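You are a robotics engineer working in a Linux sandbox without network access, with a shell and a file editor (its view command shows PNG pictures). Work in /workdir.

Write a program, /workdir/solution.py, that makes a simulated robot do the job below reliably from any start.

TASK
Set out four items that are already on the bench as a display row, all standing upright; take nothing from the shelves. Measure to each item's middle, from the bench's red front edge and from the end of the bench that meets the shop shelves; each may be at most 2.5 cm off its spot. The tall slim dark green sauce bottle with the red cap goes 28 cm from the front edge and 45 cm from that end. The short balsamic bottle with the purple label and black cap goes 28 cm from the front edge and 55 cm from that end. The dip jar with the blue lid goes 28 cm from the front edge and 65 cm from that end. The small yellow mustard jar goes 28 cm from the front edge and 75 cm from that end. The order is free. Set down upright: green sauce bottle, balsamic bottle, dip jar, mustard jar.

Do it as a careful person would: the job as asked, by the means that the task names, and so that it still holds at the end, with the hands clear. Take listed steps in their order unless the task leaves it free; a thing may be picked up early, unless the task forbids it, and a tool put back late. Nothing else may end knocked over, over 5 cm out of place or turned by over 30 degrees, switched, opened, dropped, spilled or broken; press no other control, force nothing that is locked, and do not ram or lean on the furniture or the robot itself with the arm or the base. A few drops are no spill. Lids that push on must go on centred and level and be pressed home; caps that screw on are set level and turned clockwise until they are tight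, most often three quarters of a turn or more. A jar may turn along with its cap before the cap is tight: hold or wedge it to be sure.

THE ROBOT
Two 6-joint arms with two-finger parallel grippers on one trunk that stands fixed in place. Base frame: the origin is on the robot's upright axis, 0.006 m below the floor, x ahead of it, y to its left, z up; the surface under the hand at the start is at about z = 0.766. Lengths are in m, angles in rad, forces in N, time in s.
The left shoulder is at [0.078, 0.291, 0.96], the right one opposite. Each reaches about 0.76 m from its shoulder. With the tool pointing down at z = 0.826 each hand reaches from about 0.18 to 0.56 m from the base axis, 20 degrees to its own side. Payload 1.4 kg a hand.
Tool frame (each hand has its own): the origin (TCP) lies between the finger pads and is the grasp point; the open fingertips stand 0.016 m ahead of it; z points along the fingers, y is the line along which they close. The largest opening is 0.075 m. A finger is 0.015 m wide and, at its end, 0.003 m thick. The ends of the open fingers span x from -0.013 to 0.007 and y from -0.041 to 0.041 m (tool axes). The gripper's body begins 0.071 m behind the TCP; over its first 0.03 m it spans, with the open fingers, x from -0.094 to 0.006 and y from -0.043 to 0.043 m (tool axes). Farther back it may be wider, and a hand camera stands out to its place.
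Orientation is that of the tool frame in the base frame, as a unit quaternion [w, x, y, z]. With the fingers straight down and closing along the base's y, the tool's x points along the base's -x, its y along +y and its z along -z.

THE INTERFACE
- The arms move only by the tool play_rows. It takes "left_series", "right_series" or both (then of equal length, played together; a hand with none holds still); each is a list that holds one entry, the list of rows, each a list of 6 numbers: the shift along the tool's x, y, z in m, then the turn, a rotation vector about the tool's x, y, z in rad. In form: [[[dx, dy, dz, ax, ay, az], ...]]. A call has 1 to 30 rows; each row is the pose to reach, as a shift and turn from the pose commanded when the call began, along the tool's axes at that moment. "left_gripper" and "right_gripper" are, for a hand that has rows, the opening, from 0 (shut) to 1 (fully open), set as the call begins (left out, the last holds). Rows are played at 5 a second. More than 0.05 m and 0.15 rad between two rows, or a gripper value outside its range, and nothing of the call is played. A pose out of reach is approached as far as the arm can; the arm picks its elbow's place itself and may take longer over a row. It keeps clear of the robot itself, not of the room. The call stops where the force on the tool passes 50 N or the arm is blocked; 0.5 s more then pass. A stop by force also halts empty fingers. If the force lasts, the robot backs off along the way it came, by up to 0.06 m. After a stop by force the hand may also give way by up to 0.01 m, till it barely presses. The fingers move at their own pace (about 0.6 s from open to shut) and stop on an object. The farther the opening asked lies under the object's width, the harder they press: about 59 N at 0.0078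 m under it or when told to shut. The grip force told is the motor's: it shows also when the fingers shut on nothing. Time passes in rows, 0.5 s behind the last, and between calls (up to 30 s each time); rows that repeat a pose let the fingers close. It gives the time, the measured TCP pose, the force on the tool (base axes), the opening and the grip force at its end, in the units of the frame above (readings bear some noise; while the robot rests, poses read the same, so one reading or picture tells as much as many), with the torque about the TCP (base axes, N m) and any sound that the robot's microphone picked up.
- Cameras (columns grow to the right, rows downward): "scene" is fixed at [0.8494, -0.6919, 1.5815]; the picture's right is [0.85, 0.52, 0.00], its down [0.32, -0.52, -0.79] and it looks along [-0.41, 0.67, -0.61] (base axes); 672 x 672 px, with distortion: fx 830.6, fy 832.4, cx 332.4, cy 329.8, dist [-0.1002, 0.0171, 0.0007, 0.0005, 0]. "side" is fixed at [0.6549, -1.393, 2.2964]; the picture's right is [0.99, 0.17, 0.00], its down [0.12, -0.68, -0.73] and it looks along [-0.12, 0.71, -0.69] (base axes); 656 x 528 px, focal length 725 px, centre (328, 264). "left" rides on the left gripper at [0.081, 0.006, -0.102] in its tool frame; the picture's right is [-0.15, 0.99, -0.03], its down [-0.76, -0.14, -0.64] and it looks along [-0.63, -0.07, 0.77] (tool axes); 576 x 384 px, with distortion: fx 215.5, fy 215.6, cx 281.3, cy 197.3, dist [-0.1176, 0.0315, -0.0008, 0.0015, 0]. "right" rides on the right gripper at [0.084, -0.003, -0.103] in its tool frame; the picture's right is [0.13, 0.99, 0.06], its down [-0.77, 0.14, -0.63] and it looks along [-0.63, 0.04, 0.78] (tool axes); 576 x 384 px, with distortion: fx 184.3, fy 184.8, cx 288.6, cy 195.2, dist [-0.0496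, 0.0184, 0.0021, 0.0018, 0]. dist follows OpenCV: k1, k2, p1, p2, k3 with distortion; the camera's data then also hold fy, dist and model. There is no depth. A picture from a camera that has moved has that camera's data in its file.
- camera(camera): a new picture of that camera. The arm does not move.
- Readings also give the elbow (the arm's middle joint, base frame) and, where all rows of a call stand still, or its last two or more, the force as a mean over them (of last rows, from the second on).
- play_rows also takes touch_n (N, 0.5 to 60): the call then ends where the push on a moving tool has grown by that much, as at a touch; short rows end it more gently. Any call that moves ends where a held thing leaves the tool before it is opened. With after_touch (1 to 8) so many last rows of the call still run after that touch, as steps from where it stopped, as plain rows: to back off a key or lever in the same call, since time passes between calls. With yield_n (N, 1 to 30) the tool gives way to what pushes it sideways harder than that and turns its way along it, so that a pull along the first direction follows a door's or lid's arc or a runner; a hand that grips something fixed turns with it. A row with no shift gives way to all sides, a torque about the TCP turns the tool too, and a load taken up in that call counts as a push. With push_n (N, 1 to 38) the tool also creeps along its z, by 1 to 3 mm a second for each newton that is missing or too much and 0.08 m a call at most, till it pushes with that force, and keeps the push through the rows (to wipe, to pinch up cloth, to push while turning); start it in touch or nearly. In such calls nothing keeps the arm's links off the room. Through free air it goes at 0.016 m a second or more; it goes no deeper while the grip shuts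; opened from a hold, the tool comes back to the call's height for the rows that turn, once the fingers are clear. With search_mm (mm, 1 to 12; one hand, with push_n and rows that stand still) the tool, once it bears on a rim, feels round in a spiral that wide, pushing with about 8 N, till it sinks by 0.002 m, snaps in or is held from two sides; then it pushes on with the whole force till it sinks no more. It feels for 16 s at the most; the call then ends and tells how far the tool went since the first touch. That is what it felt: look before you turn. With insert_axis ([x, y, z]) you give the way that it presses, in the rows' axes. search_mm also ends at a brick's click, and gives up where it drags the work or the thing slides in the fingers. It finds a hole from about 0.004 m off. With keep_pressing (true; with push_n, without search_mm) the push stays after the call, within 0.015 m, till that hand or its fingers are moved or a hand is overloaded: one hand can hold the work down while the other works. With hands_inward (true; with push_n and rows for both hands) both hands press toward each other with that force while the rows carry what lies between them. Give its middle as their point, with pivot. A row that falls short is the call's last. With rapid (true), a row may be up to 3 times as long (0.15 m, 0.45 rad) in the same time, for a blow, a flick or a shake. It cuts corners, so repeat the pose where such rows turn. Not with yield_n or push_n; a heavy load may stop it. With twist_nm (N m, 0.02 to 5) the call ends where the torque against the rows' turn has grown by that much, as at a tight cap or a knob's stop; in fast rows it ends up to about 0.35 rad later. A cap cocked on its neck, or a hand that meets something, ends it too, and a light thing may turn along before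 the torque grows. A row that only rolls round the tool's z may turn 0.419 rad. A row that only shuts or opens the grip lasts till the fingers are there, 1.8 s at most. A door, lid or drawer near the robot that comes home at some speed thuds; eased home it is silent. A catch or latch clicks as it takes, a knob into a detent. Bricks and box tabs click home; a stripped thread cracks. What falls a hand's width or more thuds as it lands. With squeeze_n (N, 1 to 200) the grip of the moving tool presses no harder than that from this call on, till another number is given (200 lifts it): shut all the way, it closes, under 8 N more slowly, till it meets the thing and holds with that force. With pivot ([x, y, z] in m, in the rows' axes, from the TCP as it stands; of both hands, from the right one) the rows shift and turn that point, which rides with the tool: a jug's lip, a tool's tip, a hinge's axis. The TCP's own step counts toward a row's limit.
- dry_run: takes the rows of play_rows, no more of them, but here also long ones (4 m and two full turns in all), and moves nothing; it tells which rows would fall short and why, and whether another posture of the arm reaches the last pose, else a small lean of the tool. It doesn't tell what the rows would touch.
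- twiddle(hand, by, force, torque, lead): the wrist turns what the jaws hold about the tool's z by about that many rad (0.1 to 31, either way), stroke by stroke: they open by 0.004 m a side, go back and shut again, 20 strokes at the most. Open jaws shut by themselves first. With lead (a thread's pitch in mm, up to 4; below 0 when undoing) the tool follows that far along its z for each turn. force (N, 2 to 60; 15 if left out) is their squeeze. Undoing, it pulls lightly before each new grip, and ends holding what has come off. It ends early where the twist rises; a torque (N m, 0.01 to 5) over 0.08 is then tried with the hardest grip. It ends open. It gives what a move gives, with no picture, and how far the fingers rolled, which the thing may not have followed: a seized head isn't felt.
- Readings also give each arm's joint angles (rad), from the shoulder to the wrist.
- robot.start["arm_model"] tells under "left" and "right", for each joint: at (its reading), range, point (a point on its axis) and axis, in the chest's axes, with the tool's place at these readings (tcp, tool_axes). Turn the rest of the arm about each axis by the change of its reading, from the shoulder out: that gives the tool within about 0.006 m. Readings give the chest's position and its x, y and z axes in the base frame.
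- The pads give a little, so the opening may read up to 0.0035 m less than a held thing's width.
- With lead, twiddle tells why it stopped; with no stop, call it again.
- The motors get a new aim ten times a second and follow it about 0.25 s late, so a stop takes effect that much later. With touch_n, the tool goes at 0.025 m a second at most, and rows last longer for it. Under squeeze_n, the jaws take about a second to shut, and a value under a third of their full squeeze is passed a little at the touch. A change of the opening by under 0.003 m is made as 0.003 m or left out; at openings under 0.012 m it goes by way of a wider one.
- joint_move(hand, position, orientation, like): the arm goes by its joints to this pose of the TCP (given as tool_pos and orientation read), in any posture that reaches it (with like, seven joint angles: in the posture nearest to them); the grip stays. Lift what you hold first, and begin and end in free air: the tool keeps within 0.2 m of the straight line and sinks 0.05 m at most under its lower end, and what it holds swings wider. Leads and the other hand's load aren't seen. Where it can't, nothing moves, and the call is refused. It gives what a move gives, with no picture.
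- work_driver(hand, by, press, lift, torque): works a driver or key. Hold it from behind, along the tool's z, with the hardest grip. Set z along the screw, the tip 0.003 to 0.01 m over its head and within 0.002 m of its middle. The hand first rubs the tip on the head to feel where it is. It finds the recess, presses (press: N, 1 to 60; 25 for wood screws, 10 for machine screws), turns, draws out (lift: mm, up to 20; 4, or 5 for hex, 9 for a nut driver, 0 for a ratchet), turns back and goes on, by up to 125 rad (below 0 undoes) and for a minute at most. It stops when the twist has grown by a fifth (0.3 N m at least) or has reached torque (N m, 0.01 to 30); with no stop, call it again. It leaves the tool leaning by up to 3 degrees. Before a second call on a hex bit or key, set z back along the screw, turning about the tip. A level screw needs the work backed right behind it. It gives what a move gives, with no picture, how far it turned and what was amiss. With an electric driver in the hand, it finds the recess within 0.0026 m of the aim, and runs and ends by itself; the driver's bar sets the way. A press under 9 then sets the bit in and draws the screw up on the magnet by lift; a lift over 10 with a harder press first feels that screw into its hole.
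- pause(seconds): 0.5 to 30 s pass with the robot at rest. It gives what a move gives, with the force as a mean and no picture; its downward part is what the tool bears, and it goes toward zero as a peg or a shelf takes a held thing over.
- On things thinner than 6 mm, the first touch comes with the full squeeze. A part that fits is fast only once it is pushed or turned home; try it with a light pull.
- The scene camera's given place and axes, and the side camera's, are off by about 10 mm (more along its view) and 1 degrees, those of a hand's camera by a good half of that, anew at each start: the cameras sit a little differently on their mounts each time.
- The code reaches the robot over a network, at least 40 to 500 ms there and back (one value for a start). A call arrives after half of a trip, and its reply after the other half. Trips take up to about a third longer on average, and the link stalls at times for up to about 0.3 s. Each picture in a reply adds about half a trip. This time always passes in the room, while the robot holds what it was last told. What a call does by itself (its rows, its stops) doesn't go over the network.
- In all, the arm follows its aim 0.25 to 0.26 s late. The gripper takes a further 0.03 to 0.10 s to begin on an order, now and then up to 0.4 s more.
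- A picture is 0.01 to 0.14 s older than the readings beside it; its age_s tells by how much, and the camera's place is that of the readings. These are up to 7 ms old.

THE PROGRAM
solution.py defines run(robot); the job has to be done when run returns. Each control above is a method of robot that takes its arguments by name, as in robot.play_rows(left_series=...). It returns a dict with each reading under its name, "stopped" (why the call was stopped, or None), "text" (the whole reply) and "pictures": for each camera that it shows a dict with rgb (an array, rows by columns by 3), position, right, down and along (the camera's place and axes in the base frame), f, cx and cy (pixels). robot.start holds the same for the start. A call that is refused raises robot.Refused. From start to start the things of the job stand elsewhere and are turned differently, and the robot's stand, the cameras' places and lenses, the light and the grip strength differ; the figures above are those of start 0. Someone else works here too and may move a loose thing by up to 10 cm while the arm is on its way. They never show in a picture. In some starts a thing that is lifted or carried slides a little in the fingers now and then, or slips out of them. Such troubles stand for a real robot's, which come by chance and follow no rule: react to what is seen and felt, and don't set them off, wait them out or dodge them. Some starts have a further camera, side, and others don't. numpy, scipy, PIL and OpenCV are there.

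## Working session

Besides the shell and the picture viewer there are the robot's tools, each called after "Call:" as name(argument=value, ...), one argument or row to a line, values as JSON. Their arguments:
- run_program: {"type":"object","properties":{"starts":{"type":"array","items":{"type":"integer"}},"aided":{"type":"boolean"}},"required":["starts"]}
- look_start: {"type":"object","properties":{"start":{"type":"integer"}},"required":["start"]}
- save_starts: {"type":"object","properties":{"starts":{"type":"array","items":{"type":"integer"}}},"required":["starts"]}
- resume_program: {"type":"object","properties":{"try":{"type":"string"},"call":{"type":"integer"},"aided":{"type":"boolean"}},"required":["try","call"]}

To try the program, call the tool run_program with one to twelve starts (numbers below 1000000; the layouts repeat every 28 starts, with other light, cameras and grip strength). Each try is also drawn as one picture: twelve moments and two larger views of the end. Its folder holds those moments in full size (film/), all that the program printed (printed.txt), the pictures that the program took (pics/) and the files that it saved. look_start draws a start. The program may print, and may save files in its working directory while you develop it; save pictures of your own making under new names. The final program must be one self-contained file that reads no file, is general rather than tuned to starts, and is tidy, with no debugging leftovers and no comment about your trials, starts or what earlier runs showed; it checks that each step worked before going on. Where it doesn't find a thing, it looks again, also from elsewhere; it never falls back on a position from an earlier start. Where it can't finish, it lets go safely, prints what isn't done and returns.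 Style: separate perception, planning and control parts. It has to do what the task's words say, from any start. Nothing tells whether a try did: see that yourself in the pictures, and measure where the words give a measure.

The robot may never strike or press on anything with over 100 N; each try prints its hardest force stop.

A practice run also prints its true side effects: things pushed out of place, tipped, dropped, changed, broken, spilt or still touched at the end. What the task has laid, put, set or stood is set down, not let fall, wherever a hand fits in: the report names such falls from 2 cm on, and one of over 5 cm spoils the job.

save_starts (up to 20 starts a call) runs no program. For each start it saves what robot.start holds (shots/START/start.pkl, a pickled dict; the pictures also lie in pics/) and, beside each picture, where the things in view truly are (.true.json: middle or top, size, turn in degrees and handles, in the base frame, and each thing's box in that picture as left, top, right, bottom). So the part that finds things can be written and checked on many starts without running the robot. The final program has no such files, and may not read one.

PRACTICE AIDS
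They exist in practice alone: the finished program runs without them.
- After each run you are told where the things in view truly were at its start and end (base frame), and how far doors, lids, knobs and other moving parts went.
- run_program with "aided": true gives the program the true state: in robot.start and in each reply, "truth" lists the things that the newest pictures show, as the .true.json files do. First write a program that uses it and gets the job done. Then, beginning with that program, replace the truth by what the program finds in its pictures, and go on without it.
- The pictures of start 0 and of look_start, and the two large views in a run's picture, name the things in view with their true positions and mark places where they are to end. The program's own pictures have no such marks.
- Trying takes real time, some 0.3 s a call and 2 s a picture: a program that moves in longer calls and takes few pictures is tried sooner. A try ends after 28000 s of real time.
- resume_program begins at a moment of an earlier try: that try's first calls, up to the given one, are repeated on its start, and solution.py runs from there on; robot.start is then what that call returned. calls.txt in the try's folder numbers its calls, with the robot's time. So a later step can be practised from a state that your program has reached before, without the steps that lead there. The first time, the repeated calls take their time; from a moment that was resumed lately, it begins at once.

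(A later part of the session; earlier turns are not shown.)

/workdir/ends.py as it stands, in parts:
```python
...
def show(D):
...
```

View /workdir/runs/013_start1019/film.png

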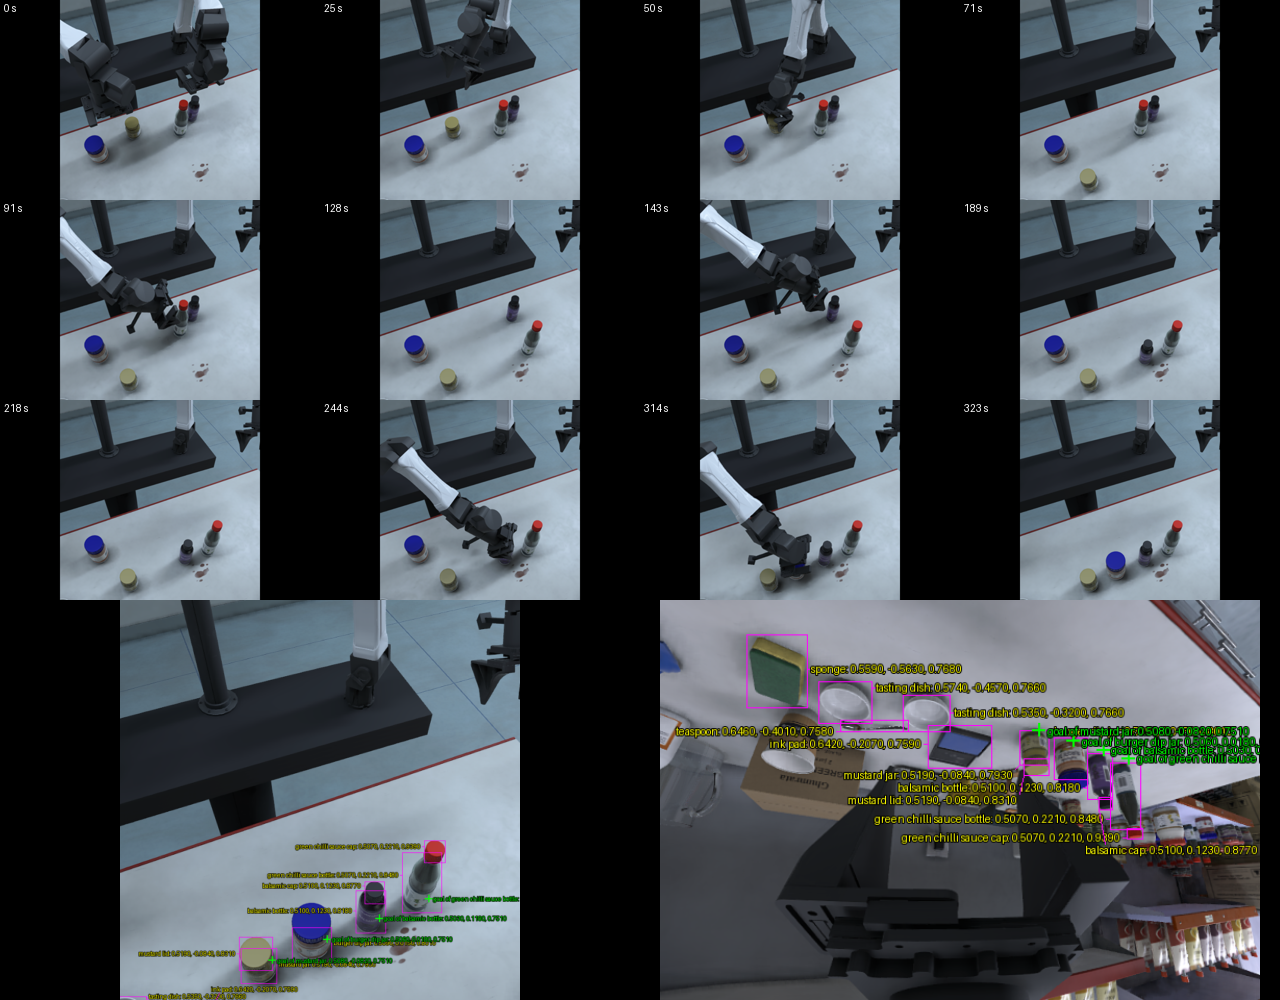

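Call:
run_program(
  starts=[1020,1021,1022,1023,1024,1025,1026,1027,52341,77777,314159,906020],
)

```text
start 1020: the program ran to its end; ended at 395 s after 217 calls; force stops 0; side effects: none; picture: runs/014_start1020/film.png
truly, at the start (base frame, m): green chilli sauce bottle middle [0.329, 0.12, 0.866], turned -153.0 degrees; stocking bench top [0.751, -0.062, 0.769], turned -86.0 degrees; balsamic bottle middle [0.301, 0.236, 0.835], turned -125.0 degrees; burger dip jar middle [0.378, -0.134, 0.819], turned -141.0 degrees; mustard jar middle [0.331, 0.029, 0.81], turned 124.0 degrees; balsamic cap middle [0.301, 0.236, 0.894], turned -125.0 degrees; green chilli sauce cap middle [0.329, 0.12, 0.957], turned -153.0 degrees; burger dip lid middle [0.378, -0.134, 0.863], turned -141.0 degrees; mustard lid middle [0.331, 0.029, 0.849], turned 124.0 degrees; tasting dish middle [0.518, -0.275, 0.784], turned -37.0 degrees; power switch middle [0.719, 0.171, 0.808], slid to 0.01 (shut 0.0, open 0.01); top drawer middle [0.533, 0.42, 0.665], slid to 0.0 (shut 0.0, open 0.645); rubber stamp middle [0.653, -0.021, 0.808], turned -36.0 degrees; print key middle [0.756, 0.154, 0.853], slid to -0.0 (shut 0.0, open 0.003); ink pad middle [0.663, -0.186, 0.777], turned -50.0 degrees
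truly, at the end (base frame, m): green chilli sauce bottle middle [0.482, 0.267, 0.866], turned -170.0 degrees; stocking bench top [0.751, -0.062, 0.769], turned -86.0 degrees; balsamic bottle middle [0.505, 0.176, 0.835], turned 177.0 degrees; burger dip jar middle [0.496, 0.068, 0.819], turned -109.0 degrees; mustard jar middle [0.511, -0.032, 0.81], turned 64.0 degrees; green chilli sauce cap middle [0.482, 0.267, 0.957], turned -170.0 degrees; tasting dish middle [0.518, -0.275, 0.784], turned -37.0 degrees; balsamic cap middle [0.505, 0.176, 0.894], turned 177.0 degrees; sponge middle [0.574, -0.509, 0.785]; tasting dish middle [0.627, -0.387, 0.784], turned -114.0 degrees; mustard lid middle [0.511, -0.032, 0.849], turned 64.0 degrees; top drawer middle [0.533, 0.42, 0.665], slid to 0.0 (shut 0.0, open 0.645)
truly, parts that move: power switch slides from 0 (shut) to 10 (open) mm: 10 at the start, 10 to 10 on the way, 10 at the end; top drawer slides from 0 (shut) to 645 (open) mm: 0 at the start, 0 to 0 on the way, 0 at the end; print key slides from 0 (shut) to 3 (open) mm: -0 at the start, -0 to -0 on the way, -0 at the end; left stock cupboard door turns from 0 (shut) to 108 (open) degrees: 0 at the start, 0 to 0 on the way, 0 at the end; clear key slides from 0 (shut) to 3 (open) mm: -0 at the start, -0 to -0 on the way, -0 at the end; label printer hood turns from 0 (shut) to 100 (open) degrees: -0 at the start, -0 to -0 on the way, -0 at the end
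Looking again, since the right hand fell short (out of reach).
Done: the green sauce bottle stands 0.3 cm from its spot.
Done: the balsamic bottle stands 1.7 cm from its spot.
Done: the dip jar stands 0.2 cm from its spot.
Done: the mustard jar stands 0.8 cm from its spot.

start 1021: the program ran to its end; ended at 263 s after 156 calls; force stops 0; side effects: none; picture: runs/014_start1021/film.png
truly, at the start (base frame, m): green chilli sauce bottle middle [0.433, 0.139, 0.865], turned 7.0 degrees; stocking bench top [0.821, -0.081, 0.768], turned -85.0 degrees; balsamic bottle middle [0.4, 0.221, 0.834], turned 51.0 degrees; burger dip jar middle [0.446, -0.122, 0.818], turned -74.0 degrees; mustard jar middle [0.471, 0.009, 0.809], turned 39.0 degrees; balsamic cap middle [0.4, 0.221, 0.893], turned 51.0 degrees; green chilli sauce cap middle [0.433, 0.139, 0.956], turned 7.0 degrees; burger dip lid middle [0.446, -0.122, 0.862], turned -74.0 degrees; mustard lid middle [0.471, 0.009, 0.848], turned 39.0 degrees
truly, at the end (base frame, m): green chilli sauce bottle middle [0.553, 0.236, 0.865], turned 24.0 degrees; stocking bench top [0.821, -0.081, 0.768], turned -85.0 degrees; balsamic bottle middle [0.562, 0.141, 0.834], turned 28.0 degrees; burger dip jar middle [0.569, 0.042, 0.818], turned -85.0 degrees; mustard jar middle [0.582, -0.052, 0.809], turned 19.0 degrees; green chilli sauce cap middle [0.553, 0.236, 0.956], turned 24.0 degrees; tasting dish middle [0.587, -0.297, 0.783], turned -80.0 degrees; tasting dish middle [0.641, -0.43, 0.783], turned -107.0 degrees; balsamic cap middle [0.562, 0.141, 0.893], turned 28.0 degrees; mustard lid middle [0.582, -0.052, 0.848], turned 19.0 degrees
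truly, parts that move: power switch slides from 0 (shut) to 10 (open) mm: 10 at the start, 10 to 10 on the way, 10 at the end; clear key slides from 0 (shut) to 3 (open) mm: -0 at the start, -0 to -0 on the way, -0 at the end; print key slides from 0 (shut) to 3 (open) mm: -0 at the start, -0 to -0 on the way, -0 at the end; left stock cupboard door turns from 0 (shut) to 108 (open) degrees: 0 at the start, 0 to 0 on the way, 0 at the end; label printer hood turns from 0 (shut) to 100 (open) degrees: -0 at the start, -0 to -0 on the way, -0 at the end; top drawer slides from 0 (shut) to 645 (open) mm: 0 at the start, 0 to 0 on the way, 0 at the end; second drawer slides from 0 (shut) to 645 (open) mm: 0 at the start, 0 to 0 on the way, 0 at the end
Done: the green sauce bottle stands 1.1 cm from its spot.
Done: the balsamic bottle stands 0.7 cm from its spot.
Done: the dip jar stands 0.6 cm from its spot.
Done: the mustard jar stands 1.0 cm from its spot.

start 1022: the program ran to its end; ended at 319 s after 183 calls; force stops 0; side effects: none; picture: runs/014_start1022/film.png
truly, at the start (base frame, m): green chilli sauce bottle middle [0.382, 0.202, 0.862], turned -20.0 degrees; stocking bench top [0.762, -0.014, 0.765], turned -83.0 degrees; balsamic bottle middle [0.353, 0.341, 0.831], turned 4.0 degrees; burger dip jar middle [0.454, -0.093, 0.815], turned -68.0 degrees; mustard jar middle [0.405, 0.047, 0.806], turned -108.0 degrees; green chilli sauce cap middle [0.382, 0.202, 0.953], turned -20.0 degrees; balsamic cap middle [0.353, 0.341, 0.89], turned 4.0 degrees; mustard lid middle [0.405, 0.047, 0.845], turned -108.0 degrees; burger dip lid middle [0.454, -0.093, 0.859], turned -68.0 degrees; tasting dish middle [0.571, -0.208,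 0.78], turned -81.0 degrees; top drawer middle [0.518, 0.455, 0.661], slid to 0.0 (shut 0.0, open 0.645)
truly, at the end (base frame, m): green chilli sauce bottle middle [0.483, 0.299, 0.862], turned 56.0 degrees; stocking bench top [0.762, -0.014, 0.765], turned -83.0 degrees; balsamic bottle middle [0.494, 0.201, 0.831], turned -11.0 degrees; burger dip jar middle [0.498, 0.111, 0.815], turned -31.0 degrees; mustard jar middle [0.514, 0.014, 0.806], turned -111.0 degrees; green chilli sauce cap middle [0.483, 0.299, 0.953], turned 56.0 degrees; tasting dish middle [0.545, -0.363, 0.78], turned -128.0 degrees; balsamic cap middle [0.494, 0.201, 0.89], turned -11.0 degrees; tasting dish middle [0.571, -0.208, 0.78], turned -81.0 degrees; sponge middle [0.61, -0.47, 0.781]; stock card middle [0.433, -0.673, 0.765], turned -83.0 degrees; top drawer middle [0.518, 0.455, 0.661], slid to 0.0 (shut 0.0, open 0.645); burger dip lid middle [0.498, 0.111, 0.859], turned -31.0 degrees
truly, parts that move: top drawer slides from 0 (shut) to 645 (open) mm: 0 at the start, 0 to 0 on the way, 0 at the end; power switch slides from 0 (shut) to 10 (open) mm: 10 at the start, 10 to 10 on the way, 10 at the end; print key slides from 0 (shut) to 3 (open) mm: -0 at the start, -0 to -0 on the way, -0 at the end; clear key slides from 0 (shut) to 3 (open) mm: -0 at the start, -0 to -0 on the way, -0 at the end; second drawer slides from 0 (shut) to 645 (open) mm: 0 at the start, 0 to 0 on the way, 0 at the end
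Looking again, since the right hand fell short (stopped in row 3 (right hand): the held thing left the tool; the commanded pose is now the measured one).
Done: the green sauce bottle stands 0.7 cm from its spot.
Done: the balsamic bottle stands 0.6 cm from its spot.
Done: the dip jar stands 0.8 cm from its spot.
Done: the mustard jar stands 0.9 cm from its spot.

start 1023: the program ran to its end; ended at 215 s after 125 calls; force stops 0; side effects: none; picture: runs/014_start1023/film.png
truly, at the start (base frame, m): green chilli sauce bottle middle [0.412, 0.154, 0.849], turned 173.0 degrees; stocking bench top [0.811, -0.066, 0.752], turned -85.0 degrees; balsamic bottle middle [0.406, 0.25, 0.818], turned 86.0 degrees; burger dip jar middle [0.448, -0.121, 0.802], turned 34.0 degrees; mustard jar middle [0.439, -0.008, 0.793], turned -52.0 degrees; green chilli sauce cap middle [0.412, 0.154, 0.94], turned 173.0 degrees; balsamic cap middle [0.406, 0.25, 0.877], turned 86.0 degrees; mustard lid middle [0.439, -0.008, 0.832], turned -52.0 degrees; burger dip lid middle [0.448, -0.121, 0.846], turned 34.0 degrees; top drawer middle [0.578, 0.41, 0.648], slid to 0.0 (shut 0.0, open 0.645)
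truly, at the end (base frame, m): green chilli sauce bottle middle [0.538, 0.248, 0.849], turned -171.0 degrees; stocking bench top [0.811, -0.066, 0.752], turned -85.0 degrees; balsamic bottle middle [0.548, 0.163, 0.818], turned 59.0 degrees; burger dip jar middle [0.558, 0.066, 0.802], turned 22.0 degrees; mustard jar middle [0.562, -0.05, 0.793], turned -56.0 degrees; green chilli sauce cap middle [0.538, 0.248, 0.94], turned -171.0 degrees; tasting dish middle [0.579, -0.311, 0.767], turned -85.0 degrees; balsamic cap middle [0.548, 0.163, 0.877], turned 59.0 degrees; tasting dish middle [0.617, -0.406, 0.767], turned -112.0 degrees; mustard lid middle [0.562, -0.05, 0.832], turned -56.0 degrees
truly, parts that move: top drawer slides from 0 (shut) to 645 (open) mm: 0 at the start, 0 to 0 on the way, 0 at the end; power switch slides from 0 (shut) to 10 (open) mm: 10 at the start, 10 to 10 on the way, 10 at the end; clear key slides from 0 (shut) to 3 (open) mm: -0 at the start, -0 to -0 on the way, -0 at the end; print key slides from 0 (shut) to 3 (open) mm: -0 at the start, -0 to -0 on the way, -0 at the end; left stock cupboard door turns from 0 (shut) to 108 (open) degrees: 0 at the start, 0 to 0 on the way, 0 at the end; label printer hood turns from 0 (shut) to 100 (open) degrees: -0 at the start, -0 to -0 on the way, -0 at the end; second drawer slides from 0 (shut) to 645 (open) mm: 0 at the start, 0 to 0 on the way, 0 at the end
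Done: the green sauce bottle stands 1.1 cm from its spot.
Done: the balsamic bottle stands 0.8 cm from its spot.
Done: the dip jar stands 0.9 cm from its spot.
Done: the mustard jar stands 1.0 cm from its spot.

start 1024: the program ran to its end; ended at 343 s after 154 calls; force stops 0; side effects: none; picture: runs/014_start1024/film.png
truly, at the start (base frame, m): green chilli sauce bottle middle [0.386, 0.064, 0.855], turned -25.0 degrees; stocking bench top [0.803, -0.089, 0.758], turned -86.0 degrees; balsamic bottle middle [0.36, 0.301, 0.824], turned -129.0 degrees; burger dip jar middle [0.444, -0.137, 0.808], turned -30.0 degrees; mustard jar middle [0.423, 0.007, 0.799], turned 102.0 degrees; green chilli sauce cap middle [0.386, 0.064, 0.946], turned -25.0 degrees; balsamic cap middle [0.36, 0.301, 0.883], turned -129.0 degrees; mustard lid middle [0.423, 0.007, 0.838], turned 102.0 degrees; burger dip lid middle [0.444, -0.137, 0.852], turned -30.0 degrees; tasting dish middle [0.584, -0.259, 0.773], turned -26.0 degrees; top drawer middle [0.581, 0.391, 0.654], slid to 0.0 (shut 0.0, open 0.645); rubber stamp middle [0.679, -0.073, 0.797], turned -82.0 degrees
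truly, at the end (base frame, m): green chilli sauce bottle middle [0.534, 0.229, 0.855], turned 7.0 degrees; stocking bench top [0.803, -0.089, 0.758], turned -86.0 degrees; balsamic bottle middle [0.551, 0.134, 0.824], turned -107.0 degrees; burger dip jar middle [0.55, 0.035, 0.808], turned -9.0 degrees; mustard jar middle [0.55, -0.051, 0.799], turned 127.0 degrees; green chilli sauce cap middle [0.534, 0.229, 0.946], turned 7.0 degrees; tasting dish middle [0.584, -0.396, 0.773], turned -74.0 degrees; tasting dish middle [0.584, -0.259, 0.773], turned -26.0 degrees; mustard lid middle [0.55, -0.051, 0.838], turned 127.0 degrees; balsamic cap middle [0.551, 0.134, 0.883], turned -107.0 degrees; sponge middle [0.629, -0.538, 0.774]
truly, parts that move: top drawer slides from 0 (shut) to 645 (open) mm: 0 at the start, 0 to 0 on the way, 0 at the end; second drawer slides from 0 (shut) to 645 (open) mm: 0 at the start, 0 to 0 on the way, 0 at the end; power switch slides from 0 (shut) to 10 (open) mm: 10 at the start, 10 to 10 on the way, 10 at the end; print key slides from 0 (shut) to 3 (open) mm: -0 at the start, -0 to -0 on the way, -0 at the end; clear key slides from 0 (shut) to 3 (open) mm: -0 at the start, -0 to -0 on the way, -0 at the end; label printer hood turns from 0 (shut) to 100 (open) degrees: -0 at the start, -0 to -0 on the way, -0 at the end; left stock cupboard door turns from 0 (shut) to 108 (open) degrees: 0 at the start, 0 to 0 on the way, 0 at the end
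Done: the green sauce bottle stands 1.1 cm from its spot.
Done: the balsamic bottle stands 1.3 cm from its spot.
Done: the dip jar stands 0.7 cm from its spot.
Done: the mustard jar stands 0.8 cm from its spot.

start 1025: the program ran to its end; ended at 262 s after 121 calls; force stops 0; side effects: none; picture: runs/014_start1025/film.png
truly, at the start (base frame, m): green chilli sauce bottle middle [0.347, 0.01, 0.856], turned -107.0 degrees; stocking bench top [0.729, -0.17, 0.759], turned -89.0 degrees; balsamic bottle middle [0.353, 0.168, 0.826], turned -62.0 degrees; burger dip jar middle [0.364, -0.183, 0.809], turned -177.0 degrees; mustard jar middle [0.379, -0.087, 0.801], turned 168.0 degrees; burger dip lid middle [0.364, -0.183, 0.854], turned -177.0 degrees; balsamic cap middle [0.353, 0.168, 0.885], turned -62.0 degrees; mustard lid middle [0.379, -0.087, 0.839], turned 168.0 degrees; green chilli sauce cap middle [0.347, 0.01, 0.947], turned -107.0 degrees; tasting dish middle [0.474, -0.387, 0.774], turned -106.0 degrees; ink pad middle [0.615, -0.254, 0.767], turned -95.0 degrees; rubber stamp middle [0.634, -0.124, 0.798], turned -93.0 degrees
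truly, at the end (base frame, m): green chilli sauce bottle middle [0.478, 0.165, 0.856], turned -69.0 degrees; stocking bench top [0.729, -0.17, 0.759], turned -89.0 degrees; balsamic bottle middle [0.487, 0.063, 0.826], turned -36.0 degrees; burger dip jar middle [0.485, -0.027, 0.809], turned -160.0 degrees; mustard jar middle [0.484, -0.121, 0.801], turned 167.0 degrees; tasting dish middle [0.474, -0.387, 0.774], turned -106.0 degrees; mustard lid middle [0.484, -0.121, 0.839], turned 167.0 degrees; green chilli sauce cap middle [0.478, 0.165, 0.947], turned -69.0 degrees; tasting dish middle [0.518, -0.5, 0.774], turned -70.0 degrees; ink pad middle [0.615, -0.254, 0.767], turned -95.0 degrees; burger dip lid middle [0.485, -0.027, 0.854], turned -160.0 degrees; sponge middle [0.532, -0.609, 0.775]; mayonnaise lid middle [0.617, 0.725, 0.906], turned -101.0 degrees
truly, parts that move: power switch slides from 0 (shut) to 10 (open) mm: 10 at the start, 10 to 10 on the way, 10 at the end; second drawer slides from 0 (shut) to 645 (open) mm: 0 at the start, 0 to 0 on the way, 0 at the end; print key slides from 0 (shut) to 3 (open) mm: -0 at the start, -0 to -0 on the way, -0 at the end; clear key slides from 0 (shut) to 3 (open) mm: -0 at the start, -0 to -0 on the way, -0 at the end; label printer hood turns from 0 (shut) to 100 (open) degrees: -0 at the start, -0 to -0 on the way, -0 at the end; top drawer slides from 0 (shut) to 645 (open) mm: 0 at the start, 0 to 0 on the way, 0 at the end
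Done: the green sauce bottle stands 0.7 cm from its spot.
Done: the balsamic bottle stands 1.1 cm from its spot.
Done: the dip jar stands 0.4 cm from its spot.
Done: the mustard jar stands 0.7 cm from its spot.

start 1026: the program ran to its end; ended at 290 s after 154 calls; force stops 0; side effects: none; picture: runs/014_start1026/film.png
truly, at the start (base frame, m): green chilli sauce bottle middle [0.39, 0.084, 0.861], turned 68.0 degrees; stocking bench top [0.785, -0.167, 0.764], turned -91.0 degrees; balsamic bottle middle [0.389, 0.172, 0.831], turned -124.0 degrees; burger dip jar middle [0.465, -0.203, 0.814], turned -39.0 degrees; mustard jar middle [0.452, -0.044, 0.806], turned -100.0 degrees; green chilli sauce cap middle [0.39, 0.084, 0.952], turned 68.0 degrees; mustard lid middle [0.452, -0.044, 0.844], turned -100.0 degrees; burger dip lid middle [0.465, -0.203, 0.859], turned -39.0 degrees; balsamic cap middle [0.389, 0.172, 0.89], turned -124.0 degrees; tasting dish middle [0.528, -0.361, 0.779], turned -70.0 degrees
truly, at the end (base frame, m): green chilli sauce bottle middle [0.555, 0.183, 0.861], turned 110.0 degrees; stocking bench top [0.785, -0.167, 0.764], turned -91.0 degrees; balsamic bottle middle [0.553, 0.087, 0.831], turned -127.0 degrees; burger dip jar middle [0.547, -0.017, 0.814], turned -13.0 degrees; mustard jar middle [0.543, -0.104, 0.806], turned -82.0 degrees; tasting dish middle [0.528, -0.361, 0.779], turned -70.0 degrees; green chilli sauce cap middle [0.555, 0.183, 0.952], turned 110.0 degrees; mustard lid middle [0.543, -0.104, 0.844], turned -82.0 degrees; tasting dish middle [0.589, -0.494, 0.779], turned -103.0 degrees; sponge middle [0.573, -0.598, 0.78]
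truly, parts that move: clear key slides from 0 (shut) to 3 (open) mm: -0 at the start, -0 to -0 on the way, -0 at the end; check scale tare button slides from 0 (shut) to 2 (open) mm: -0 at the start, -0 to -0 on the way, -0 at the end; power switch slides from 0 (shut) to 10 (open) mm: 10 at the start, 10 to 10 on the way, 10 at the end; print key slides from 0 (shut) to 3 (open) mm: -0 at the start, -0 to -0 on the way, -0 at the end; label printer hood turns from 0 (shut) to 100 (open) degrees: -0 at the start, -0 to -0 on the way, -0 at the end; top drawer slides from 0 (shut) to 645 (open) mm: 0 at the start, 0 to 0 on the way, 0 at the end; second drawer slides from 0 (shut) to 645 (open) mm: 0 at the start, 0 to 0 on the way, 0 at the end; left stock cupboard door turns from 0 (shut) to 108 (open) degrees: 0 at the start, 0 to 0 on the way, 0 at the end
Done: the green sauce bottle stands 1.2 cm from its spot.
Done: the balsamic bottle stands 1.0 cm from its spot.
Done: the dip jar stands 0.8 cm from its spot.
Done: the mustard jar stands 0.9 cm from its spot.

start 1027: the program ran to its end; ended at 274 s after 161 calls; force stops 0; side effects: none; picture: runs/014_start1027/film.png
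truly, at the start (base frame, m): green chilli sauce bottle middle [0.377, 0.112, 0.862], turned -178.0 degrees; stocking bench top [0.755, -0.152, 0.765], turned -94.0 degrees; balsamic bottle middle [0.417, 0.168, 0.832], turned -154.0 degrees; burger dip jar middle [0.381, -0.166, 0.815], turned 137.0 degrees; mustard jar middle [0.354, -0.049, 0.807], turned 17.0 degrees; green chilli sauce cap middle [0.377, 0.112, 0.953], turned -178.0 degrees; balsamic cap middle [0.417, 0.168, 0.891], turned -154.0 degrees; burger dip lid middle [0.381, -0.166, 0.86], turned 137.0 degrees; mustard lid middle [0.354, -0.049, 0.845], turned 17.0 degrees; tasting dish middle [0.526, -0.322, 0.78], turned -113.0 degrees; rubber stamp middle [0.64, -0.098, 0.804], turned -132.0 degrees; ink pad middle [0.671, -0.254, 0.773], turned -90.0 degrees
truly, at the end (base frame, m): green chilli sauce bottle middle [0.545, 0.216, 0.862], turned -151.0 degrees; stocking bench top [0.755, -0.152, 0.765], turned -94.0 degrees; balsamic bottle middle [0.527, 0.127, 0.832], turned -160.0 degrees; burger dip jar middle [0.526, 0.016, 0.815], turned 161.0 degrees; mustard jar middle [0.517, -0.07, 0.807], turned 12.0 degrees; tasting dish middle [0.526, -0.322, 0.78], turned -113.0 degrees; green chilli sauce cap middle [0.545, 0.216, 0.953], turned -151.0 degrees; tasting dish middle [0.546, -0.473, 0.78], turned -71.0 degrees; sponge middle [0.517, -0.57, 0.781]; mustard lid middle [0.517, -0.07, 0.845], turned 12.0 degrees; balsamic cap middle [0.527, 0.127, 0.891], turned -160.0 degrees; teaspoon middle [0.643, -0.404, 0.772], turned -58.0 degrees; paper cup middle [0.638, -0.559, 0.821], turned -94.0 degrees; ink pad middle [0.671, -0.254, 0.773], turned -90.0 degrees
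truly, parts that move: power switch slides from 0 (shut) to 10 (open) mm: 10 at the start, 10 to 10 on the way, 10 at the end; top drawer slides from 0 (shut) to 645 (open) mm: 0 at the start, 0 to 0 on the way, 0 at the end; print key slides from 0 (shut) to 3 (open) mm: -0 at the start, -0 to -0 on the way, -0 at the end; clear key slides from 0 (shut) to 3 (open) mm: -0 at the start, -0 to -0 on the way, -0 at the end; second drawer slides from 0 (shut) to 645 (open) mm: 0 at the start, 0 to 0 on the way, 0 at the end; left stock cupboard door turns from 0 (shut) to 108 (open) degrees: 0 at the start, 0 to 0 on the way, 0 at the end
Looking again, since the right hand fell short (out of reach).
Done: the green sauce bottle stands 0.9 cm from its spot.
Done: the balsamic bottle stands 1.0 cm from its spot.
Done: the dip jar stands 0.6 cm from its spot.
Done: the mustard jar stands 1.1 cm from its spot.

start 52341: the program ran to its end; ended at 342 s after 184 calls; force stops 0; side effects: none; picture: runs/014_start52341/film.png
truly, at the start (base frame, m): green chilli sauce bottle middle [0.369, 0.028, 0.863], turned 20.0 degrees; stocking bench top [0.772, -0.251, 0.766], turned -96.0 degrees; balsamic bottle middle [0.4, 0.147, 0.833], turned 143.0 degrees; burger dip jar middle [0.38, -0.244, 0.816], turned -48.0 degrees; mustard jar middle [0.374, -0.119, 0.808], turned -93.0 degrees; green chilli sauce cap middle [0.369, 0.028, 0.954], turned 20.0 degrees; burger dip lid middle [0.38, -0.244, 0.861], turned -48.0 degrees; balsamic cap middle [0.4, 0.147, 0.892], turned 143.0 degrees; mustard lid middle [0.374, -0.119, 0.846], turned -93.0 degrees; rubber stamp middle [0.633, -0.203, 0.805], turned -117.0 degrees; tasting dish middle [0.546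, -0.42, 0.781], turned -112.0 degrees; ink pad middle [0.68, -0.352, 0.775], turned -85.0 degrees; tasting dish middle [0.506, -0.55, 0.781], turned -83.0 degrees
truly, at the end (base frame, m): green chilli sauce bottle middle [0.568, 0.119, 0.863], turned 45.0 degrees; stocking bench top [0.772, -0.251, 0.766], turned -96.0 degrees; balsamic bottle middle [0.558, 0.016, 0.833], turned 126.0 degrees; burger dip jar middle [0.545, -0.091, 0.816], turned -24.0 degrees; mustard jar middle [0.537, -0.175, 0.808], turned -80.0 degrees; mustard lid middle [0.537, -0.175, 0.846], turned -80.0 degrees; tasting dish middle [0.546, -0.42, 0.781], turned -112.0 degrees; tasting dish middle [0.506, -0.55, 0.781], turned -83.0 degrees; burger dip lid middle [0.545, -0.091, 0.861], turned -24.0 degrees; rubber stamp middle [0.633, -0.203, 0.805], turned -117.0 degrees; green chilli sauce cap middle [0.568, 0.119, 0.954], turned 45.0 degrees; ink pad middle [0.68, -0.352, 0.775], turned -85.0 degrees
truly, parts that move: left stock cupboard door turns from 0 (shut) to 108 (open) degrees: 0 at the start, 0 to 0 on the way, 0 at the end; power switch slides from 0 (shut) to 10 (open) mm: 10 at the start, 10 to 10 on the way, 10 at the end; clear key slides from 0 (shut) to 3 (open) mm: -0 at the start, -0 to -0 on the way, -0 at the end; print key slides from 0 (shut) to 3 (open) mm: -0 at the start, -0 to -0 on the way, -0 at the end; label printer hood turns from 0 (shut) to 100 (open) degrees: -0 at the start, -0 to -0 on the way, -0 at the end; top drawer slides from 0 (shut) to 645 (open) mm: 0 at the start, 0 to 0 on the way, 0 at the end; second drawer slides from 0 (shut) to 645 (open) mm: 0 at the start, 0 to 0 on the way, 0 at the end
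Looking again, since the fingers don't hold the green sauce bottle.
Done: the green sauce bottle stands 0.6 cm from its spot.
Done: the balsamic bottle stands 0.7 cm from its spot.
Done: the dip jar stands 1.0 cm from its spot.
Done: the mustard jar stands 0.8 cm from its spot.

start 77777: the program ran to its end; ended at 361 s after 191 calls; force stops 0; side effects: none; picture: runs/014_start77777/film.png
truly, at the start (base frame, m): green chilli sauce bottle middle [0.369, 0.033, 0.86], turned 91.0 degrees; stocking bench top [0.737, -0.195, 0.763], turned -93.0 degrees; balsamic bottle middle [0.35, 0.163, 0.83], turned -110.0 degrees; burger dip jar middle [0.386, -0.189, 0.813], turned -69.0 degrees; mustard jar middle [0.347, -0.102, 0.805], turned -18.0 degrees; balsamic cap middle [0.35, 0.163, 0.889], turned -110.0 degrees; green chilli sauce cap middle [0.369, 0.033, 0.951], turned 91.0 degrees; burger dip lid middle [0.386, -0.189, 0.858], turned -69.0 degrees; mustard lid middle [0.347, -0.102, 0.843], turned -18.0 degrees; tasting dish middle [0.501, -0.359, 0.778], turned -106.0 degrees; ink pad middle [0.639, -0.301, 0.771], turned -48.0 degrees; rubber stamp middle [0.67, -0.113, 0.802], turned -90.0 degrees; tasting dish middle [0.457, -0.493, 0.778], turned -131.0 degrees
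truly, at the end (base frame, m): green chilli sauce bottle middle [0.511, 0.161, 0.86], turned 59.0 degrees; stocking bench top [0.737, -0.195, 0.763], turned -93.0 degrees; balsamic bottle middle [0.504, 0.078, 0.83], turned -118.0 degrees; burger dip jar middle [0.505, -0.031, 0.813], turned -84.0 degrees; mustard jar middle [0.504, -0.139, 0.805], turned -38.0 degrees; tasting dish middle [0.501, -0.359, 0.778], turned -106.0 degrees; tasting dish middle [0.457, -0.493, 0.778], turned -131.0 degrees; mustard lid middle [0.504, -0.139, 0.843], turned -38.0 degrees; green chilli sauce cap middle [0.511, 0.161, 0.951], turned 59.0 degrees; sponge middle [0.508, -0.617, 0.78]; ink pad middle [0.639, -0.301, 0.771], turned -48.0 degrees; burger dip lid middle [0.505, -0.031, 0.858], turned -84.0 degrees; teaspoon middle [0.672, -0.439, 0.77], turned -136.0 degrees
truly, parts that move: power switch slides from 0 (shut) to 10 (open) mm: 10 at the start, 10 to 10 on the way, 10 at the end; clear key slides from 0 (shut) to 3 (open) mm: -0 at the start, -0 to -0 on the way, -0 at the end; print key slides from 0 (shut) to 3 (open) mm: -0 at the start, -0 to -0 on the way, -0 at the end; top drawer slides from 0 (shut) to 645 (open) mm: 0 at the start, 0 to 0 on the way, 0 at the end; second drawer slides from 0 (shut) to 645 (open) mm: 0 at the start, 0 to 0 on the way, 0 at the end; label printer hood turns from 0 (shut) to 100 (open) degrees: -0 at the start, -0 to -0 on the way, -0 at the end; left stock cupboard door turns from 0 (shut) to 108 (open) degrees: 0 at the start, 0 to 0 on the way, 0 at the end
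Done: the green sauce bottle stands 0.5 cm from its spot.
Done: the balsamic bottle stands 1.1 cm from its spot.
Done: the dip jar stands 0.6 cm from its spot.
Done: the mustard jar stands 1.2 cm from its spot.

start 314159: the program ran to its end; ended at 352 s after 162 calls; force stops 0; side effects: none; picture: runs/014_start314159/film.png
truly, at the start (base frame, m): green chilli sauce bottle middle [0.398, 0.133, 0.85], turned -116.0 degrees; stocking bench top [0.734, -0.195, 0.753], turned -96.0 degrees; balsamic bottle middle [0.395, 0.23, 0.82], turned -117.0 degrees; burger dip jar middle [0.404, -0.179, 0.803], turned -13.0 degrees; mustard jar middle [0.388, -0.053, 0.795], turned -48.0 degrees; green chilli sauce cap middle [0.398, 0.133, 0.941], turned -116.0 degrees; balsamic cap middle [0.395, 0.23, 0.879], turned -117.0 degrees; burger dip lid middle [0.404, -0.179, 0.848], turned -13.0 degrees; mustard lid middle [0.388, -0.053, 0.833], turned -48.0 degrees; tasting dish middle [0.448, -0.368, 0.768], turned -65.0 degrees; rubber stamp middle [0.625, -0.136, 0.792], turned -145.0 degrees; ink pad middle [0.63, -0.305, 0.761], turned -117.0 degrees
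truly, at the end (base frame, m): green chilli sauce bottle middle [0.532, 0.189, 0.85], turned -122.0 degrees; stocking bench top [0.734, -0.195, 0.753], turned -96.0 degrees; balsamic bottle middle [0.516, 0.09, 0.82], turned -178.0 degrees; burger dip jar middle [0.509, -0.02, 0.803], turned 19.0 degrees; mustard jar middle [0.497, -0.113, 0.795], turned -53.0 degrees; tasting dish middle [0.448, -0.368, 0.768], turned -65.0 degrees; green chilli sauce cap middle [0.532, 0.189, 0.941], turned -122.0 degrees; mustard lid middle [0.497, -0.113, 0.833], turned -53.0 degrees; tasting dish middle [0.553, -0.484, 0.768], turned -134.0 degrees; sponge middle [0.481, -0.604, 0.769]; ink pad middle [0.63, -0.305, 0.761], turned -117.0 degrees; burger dip lid middle [0.509, -0.02, 0.848], turned 19.0 degrees; paper cup middle [0.603, -0.597, 0.809], turned -96.0 degrees; balsamic cap middle [0.516, 0.09, 0.879], turned -178.0 degrees
truly, parts that move: power switch slides from 0 (shut) to 10 (open) mm: 10 at the start, 10 to 10 on the way, 10 at the end; print key slides from 0 (shut) to 3 (open) mm: -0 at the start, -0 to -0 on the way, -0 at the end; clear key slides from 0 (shut) to 3 (open) mm: -0 at the start, -0 to -0 on the way, -0 at the end; top drawer slides from 0 (shut) to 645 (open) mm: 0 at the start, 0 to 0 on the way, 0 at the end; second drawer slides from 0 (shut) to 645 (open) mm: 0 at the start, 0 to 0 on the way, 0 at the end; label printer hood turns from 0 (shut) to 100 (open) degrees: -0 at the start, -0 to -0 on the way, -0 at the end; left stock cupboard door turns from 0 (shut) to 108 (open) degrees: 0 at the start, 0 to 0 on the way, 0 at the end
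Done: the green sauce bottle stands 1.0 cm from its spot.
Done: the balsamic bottle stands 0.9 cm from its spot.
Done: the dip jar stands 0.4 cm from its spot.
Done: the mustard jar stands 0.4 cm from its spot.

start 906020: the program ran to its end; ended at 265 s after 152 calls; force stops 0; side effects: none; picture: runs/014_start906020/film.png
truly, at the start (base frame, m): green chilli sauce bottle middle [0.331, 0.079, 0.863], turned 159.0 degrees; stocking bench top [0.757, -0.101, 0.766], turned -84.0 degrees; balsamic bottle middle [0.333, 0.259, 0.833], turned -175.0 degrees; burger dip jar middle [0.384, -0.143, 0.816], turned -1.0 degrees; mustard jar middle [0.365, -0.04, 0.808], turned 151.0 degrees; green chilli sauce cap middle [0.331, 0.079, 0.954], turned 159.0 degrees; burger dip lid middle [0.384, -0.143, 0.861], turned -1.0 degrees; balsamic cap middle [0.333, 0.259, 0.892], turned -175.0 degrees; mustard lid middle [0.365, -0.04, 0.846], turned 151.0 degrees; tasting dish middle [0.536, -0.289, 0.781], turned -105.0 degrees; rubber stamp middle [0.663, -0.04, 0.805], turned -92.0 degrees; ink pad middle [0.684, -0.231, 0.774], turned -113.0 degrees; tasting dish middle [0.557, -0.436, 0.781], turned -77.0 degrees
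truly, at the end (base frame, m): green chilli sauce bottle middle [0.485, 0.213, 0.863], turned -153.0 degrees; stocking bench top [0.757, -0.101, 0.766], turned -84.0 degrees; balsamic bottle middle [0.499, 0.118, 0.833], turned -160.0 degrees; burger dip jar middle [0.501, 0.016, 0.816], turned 10.0 degrees; mustard jar middle [0.51, -0.067, 0.808], turned 167.0 degrees; green chilli sauce cap middle [0.485, 0.213, 0.954], turned -153.0 degrees; tasting dish middle [0.536, -0.289, 0.781], turned -105.0 degrees; tasting dish middle [0.557, -0.436, 0.781], turned -77.0 degrees; mustard lid middle [0.51, -0.067, 0.846], turned 167.0 degrees; balsamic cap middle [0.499, 0.118, 0.892], turned -160.0 degrees; sponge middle [0.595, -0.554, 0.783]; top drawer middle [0.524, 0.374, 0.662], slid to 0.0 (shut 0.0, open 0.645); mayonnaise lid middle [0.576, 0.783, 0.913], turned -97.0 degrees
truly, parts that move: top drawer slides from 0 (shut) to 645 (open) mm: 0 at the start, 0 to 0 on the way, 0 at the end; second drawer slides from 0 (shut) to 645 (open) mm: 0 at the start, 0 to 0 on the way, 0 at the end; power switch slides from 0 (shut) to 10 (open) mm: 10 at the start, 10 to 10 on the way, 10 at the end; print key slides from 0 (shut) to 3 (open) mm: -0 at the start, -0 to -0 on the way, -0 at the end; clear key slides from 0 (shut) to 3 (open) mm: -0 at the start, -0 to -0 on the way, -0 at the end; label printer hood turns from 0 (shut) to 100 (open) degrees: -0 at the start, -0 to -0 on the way, -0 at the end
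Done: the green sauce bottle stands 1.1 cm from its spot.
Done: the balsamic bottle stands 1.1 cm from its spot.
Done: the dip jar stands 0.8 cm from its spot.
Done: the mustard jar stands 0.9 cm from its spot.
```

```bash
cd /workdir && cat > ends14.py <<'EOF'
from ends import *
show({
1020:((.751,-.062),-86,(.482,.267),(.505,.176),(.496,.068),(.511,-.032)),
1021:((.821,-.081),-85,(.553,.236),(.562,.141),(.569,.042),(.582,-.052)),
1022:((.762,-.014),-83,(.483,.299),(.494,.201),(.498,.111),(.514,.014)),
1023:((.811,-.066),-85,(.538,.248),(.548,.163),(.558,.066),(.562,-.05)),
1024:((.803,-.089),-86,(.534,.229),(.551,.134),(.55,.035),(.55,-.051)),
1025:((.729,-.17),-89,(.478,.165),(.487,.063),(.485,-.027),(.484,-.121)),
1026:((.785,-.167),-91,(.555,.183),(.553,.087),(.547,-.017),(.543,-.104)),
1027:((.755,-.152),-94,(.545,.216),(.527,.127),(.526,.016),(.517,-.07)),
52341:((.772,-.251),-96,(.568,.119),(.558,.016),(.545,-.091),(.537,-.175)),
77777:((.737,-.195),-93,(.511,.161),(.504,.078),(.505,-.031),(.504,-.139)),
314159:((.734,-.195),-96,(.532,.189),(.516,.09),(.509,-.02),(.497,-.113)),
906020:((.757,-.101),-84,(.485,.213),(.499,.118),(.501,.016),(.51,-.067)),
})
EOF
python ends14.py; for d in runs/01[34]*; do echo -n "$d side:"; ls $d/pics | grep -c "000_side.png"; done; cmp solution.py runs/014_start1020/solution.py && echo same
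```

```text
1020     0     0 ( 0) |    17    -8 (18) |     0    -0 ( 1) |     8     0 ( 8)
1021     6     8 (10) |     7     3 ( 8) |     5     3 ( 6) |    10    -3 (10)
1022     7     2 ( 7) |     6     1 ( 6) |    -1    -9 ( 9) |     3   -11 (11)
1023     1    10 (10) |     3    -4 ( 5) |     5    -7 ( 8) |    -1     9 ( 9)
1024    -1    11 (11) |    10     7 (12) |     2     6 ( 6) |    -4    -9 (10)
1025     0     8 ( 8) |     8    10 (12) |     4    -0 ( 4) |     1    -6 ( 6)
1026     9     1 ( 9) |     9    -3 (10) |     5     1 ( 5) |     2   -12 (12)
1027    10    -5 (12) |    -1   -15 (15) |     5    -5 ( 7) |     2   -18 (18)
52341     4     0 ( 4) |     5     4 ( 6) |     3    12 (12) |     4    -4 ( 6)
77777     1     3 ( 4) |    -1   -13 (14) |     5    -5 ( 7) |    10     3 (10)
314159     4   -14 (14) |    -1   -14 (14) |     3    -4 ( 5) |     1   -10 (10)
906020     8     6 (10) |    12     2 (12) |     3     4 ( 5) |     3   -13 (13)
mean [[4.2, 2.6], [6.0, -2.5], [3.3, -0.4], [3.3, -6.0]] sd [[3.7, 6.7], [5.4, 8.1], [2.1, 5.6], [4.1, 7.4]] max 18.4
runs/013_start1010 side:1
runs/013_start1011 side:1
runs/013_start1012 side:1
runs/013_start1013 side:1
runs/013_start1014 side:1
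runs/013_start1015 side:1
runs/013_start1016 side:1
runs/013_start1017 side:1
runs/013_start1018 side:1
runs/013_start1019 side:1
runs/014_start1020 side:1
runs/014_start1021 side:1
runs/014_start1022 side:1
runs/014_start1023 side:1
runs/014_start1024 side:1
runs/014_start1025 side:1
runs/014_start1026 side:1
runs/014_start1027 side:1
runs/014_start314159 side:1
runs/014_start52341 side:1
runs/014_start77777 side:1
runs/014_start906020 side:1
same
```

View /workdir/runs/014_start52341/film.png

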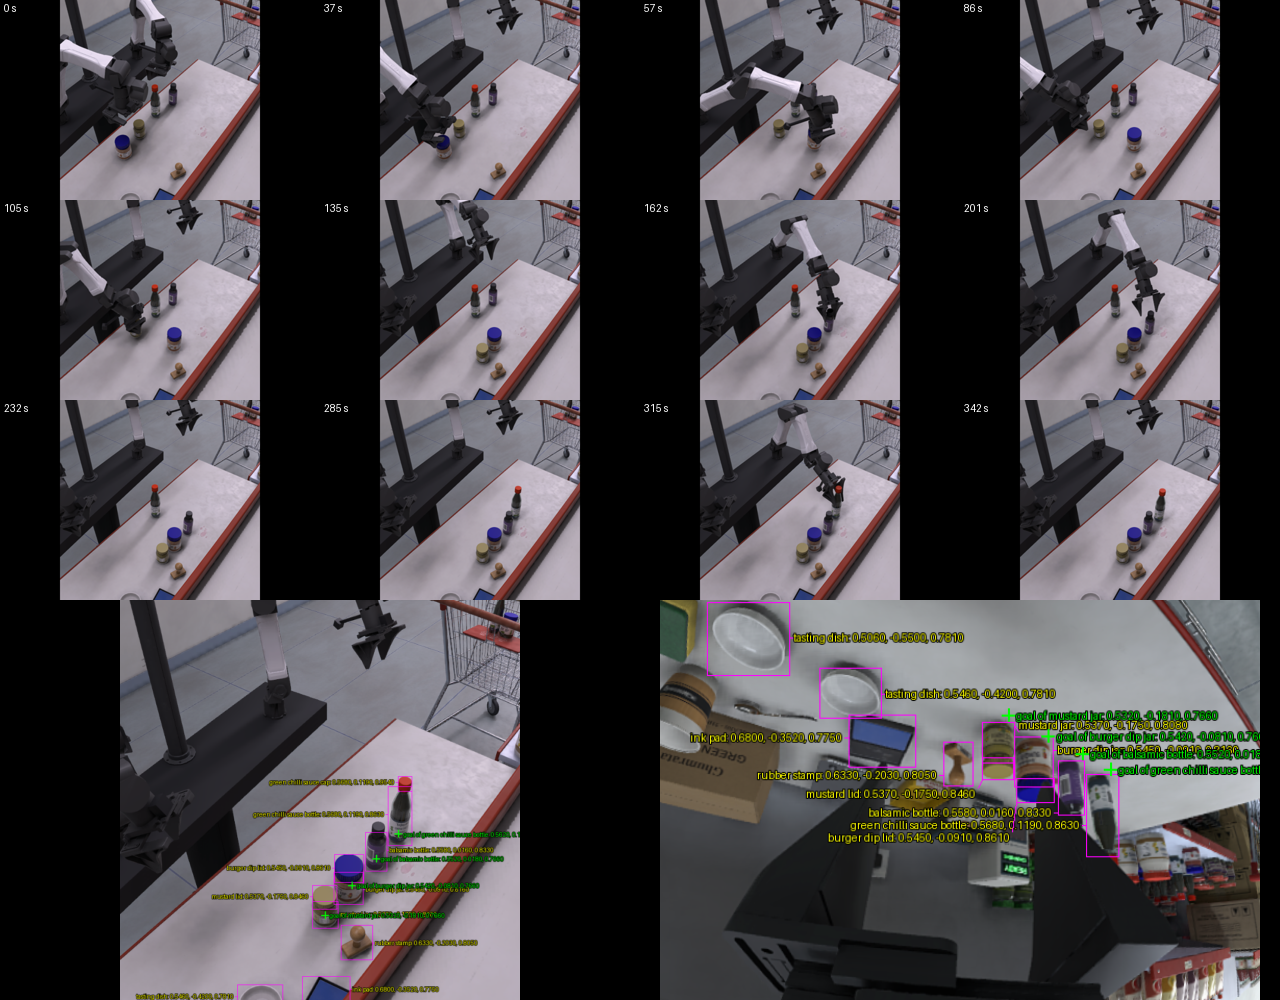

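View /workdir/runs/014_start1020/film.png

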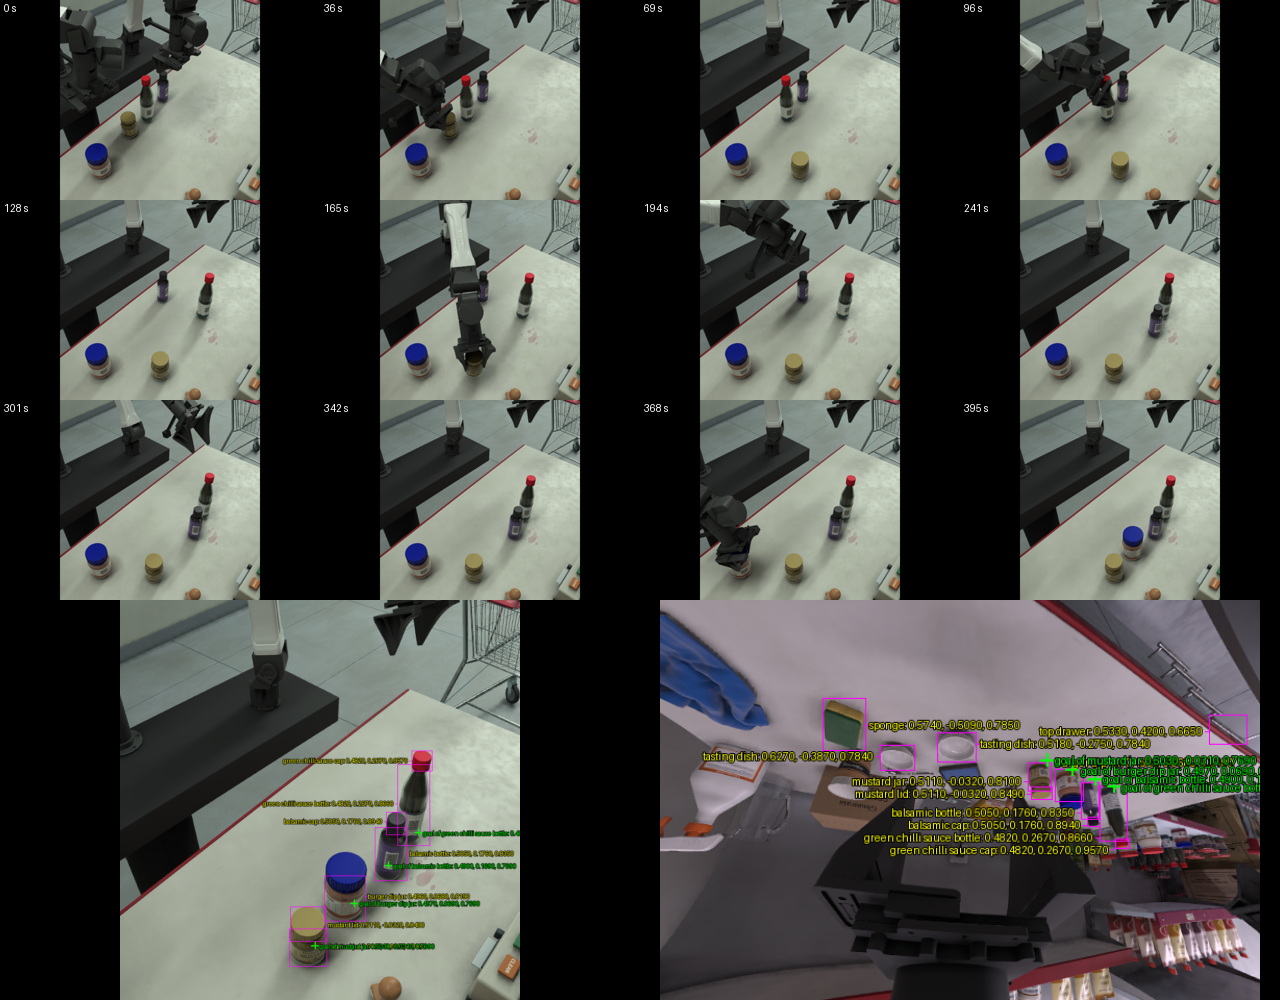

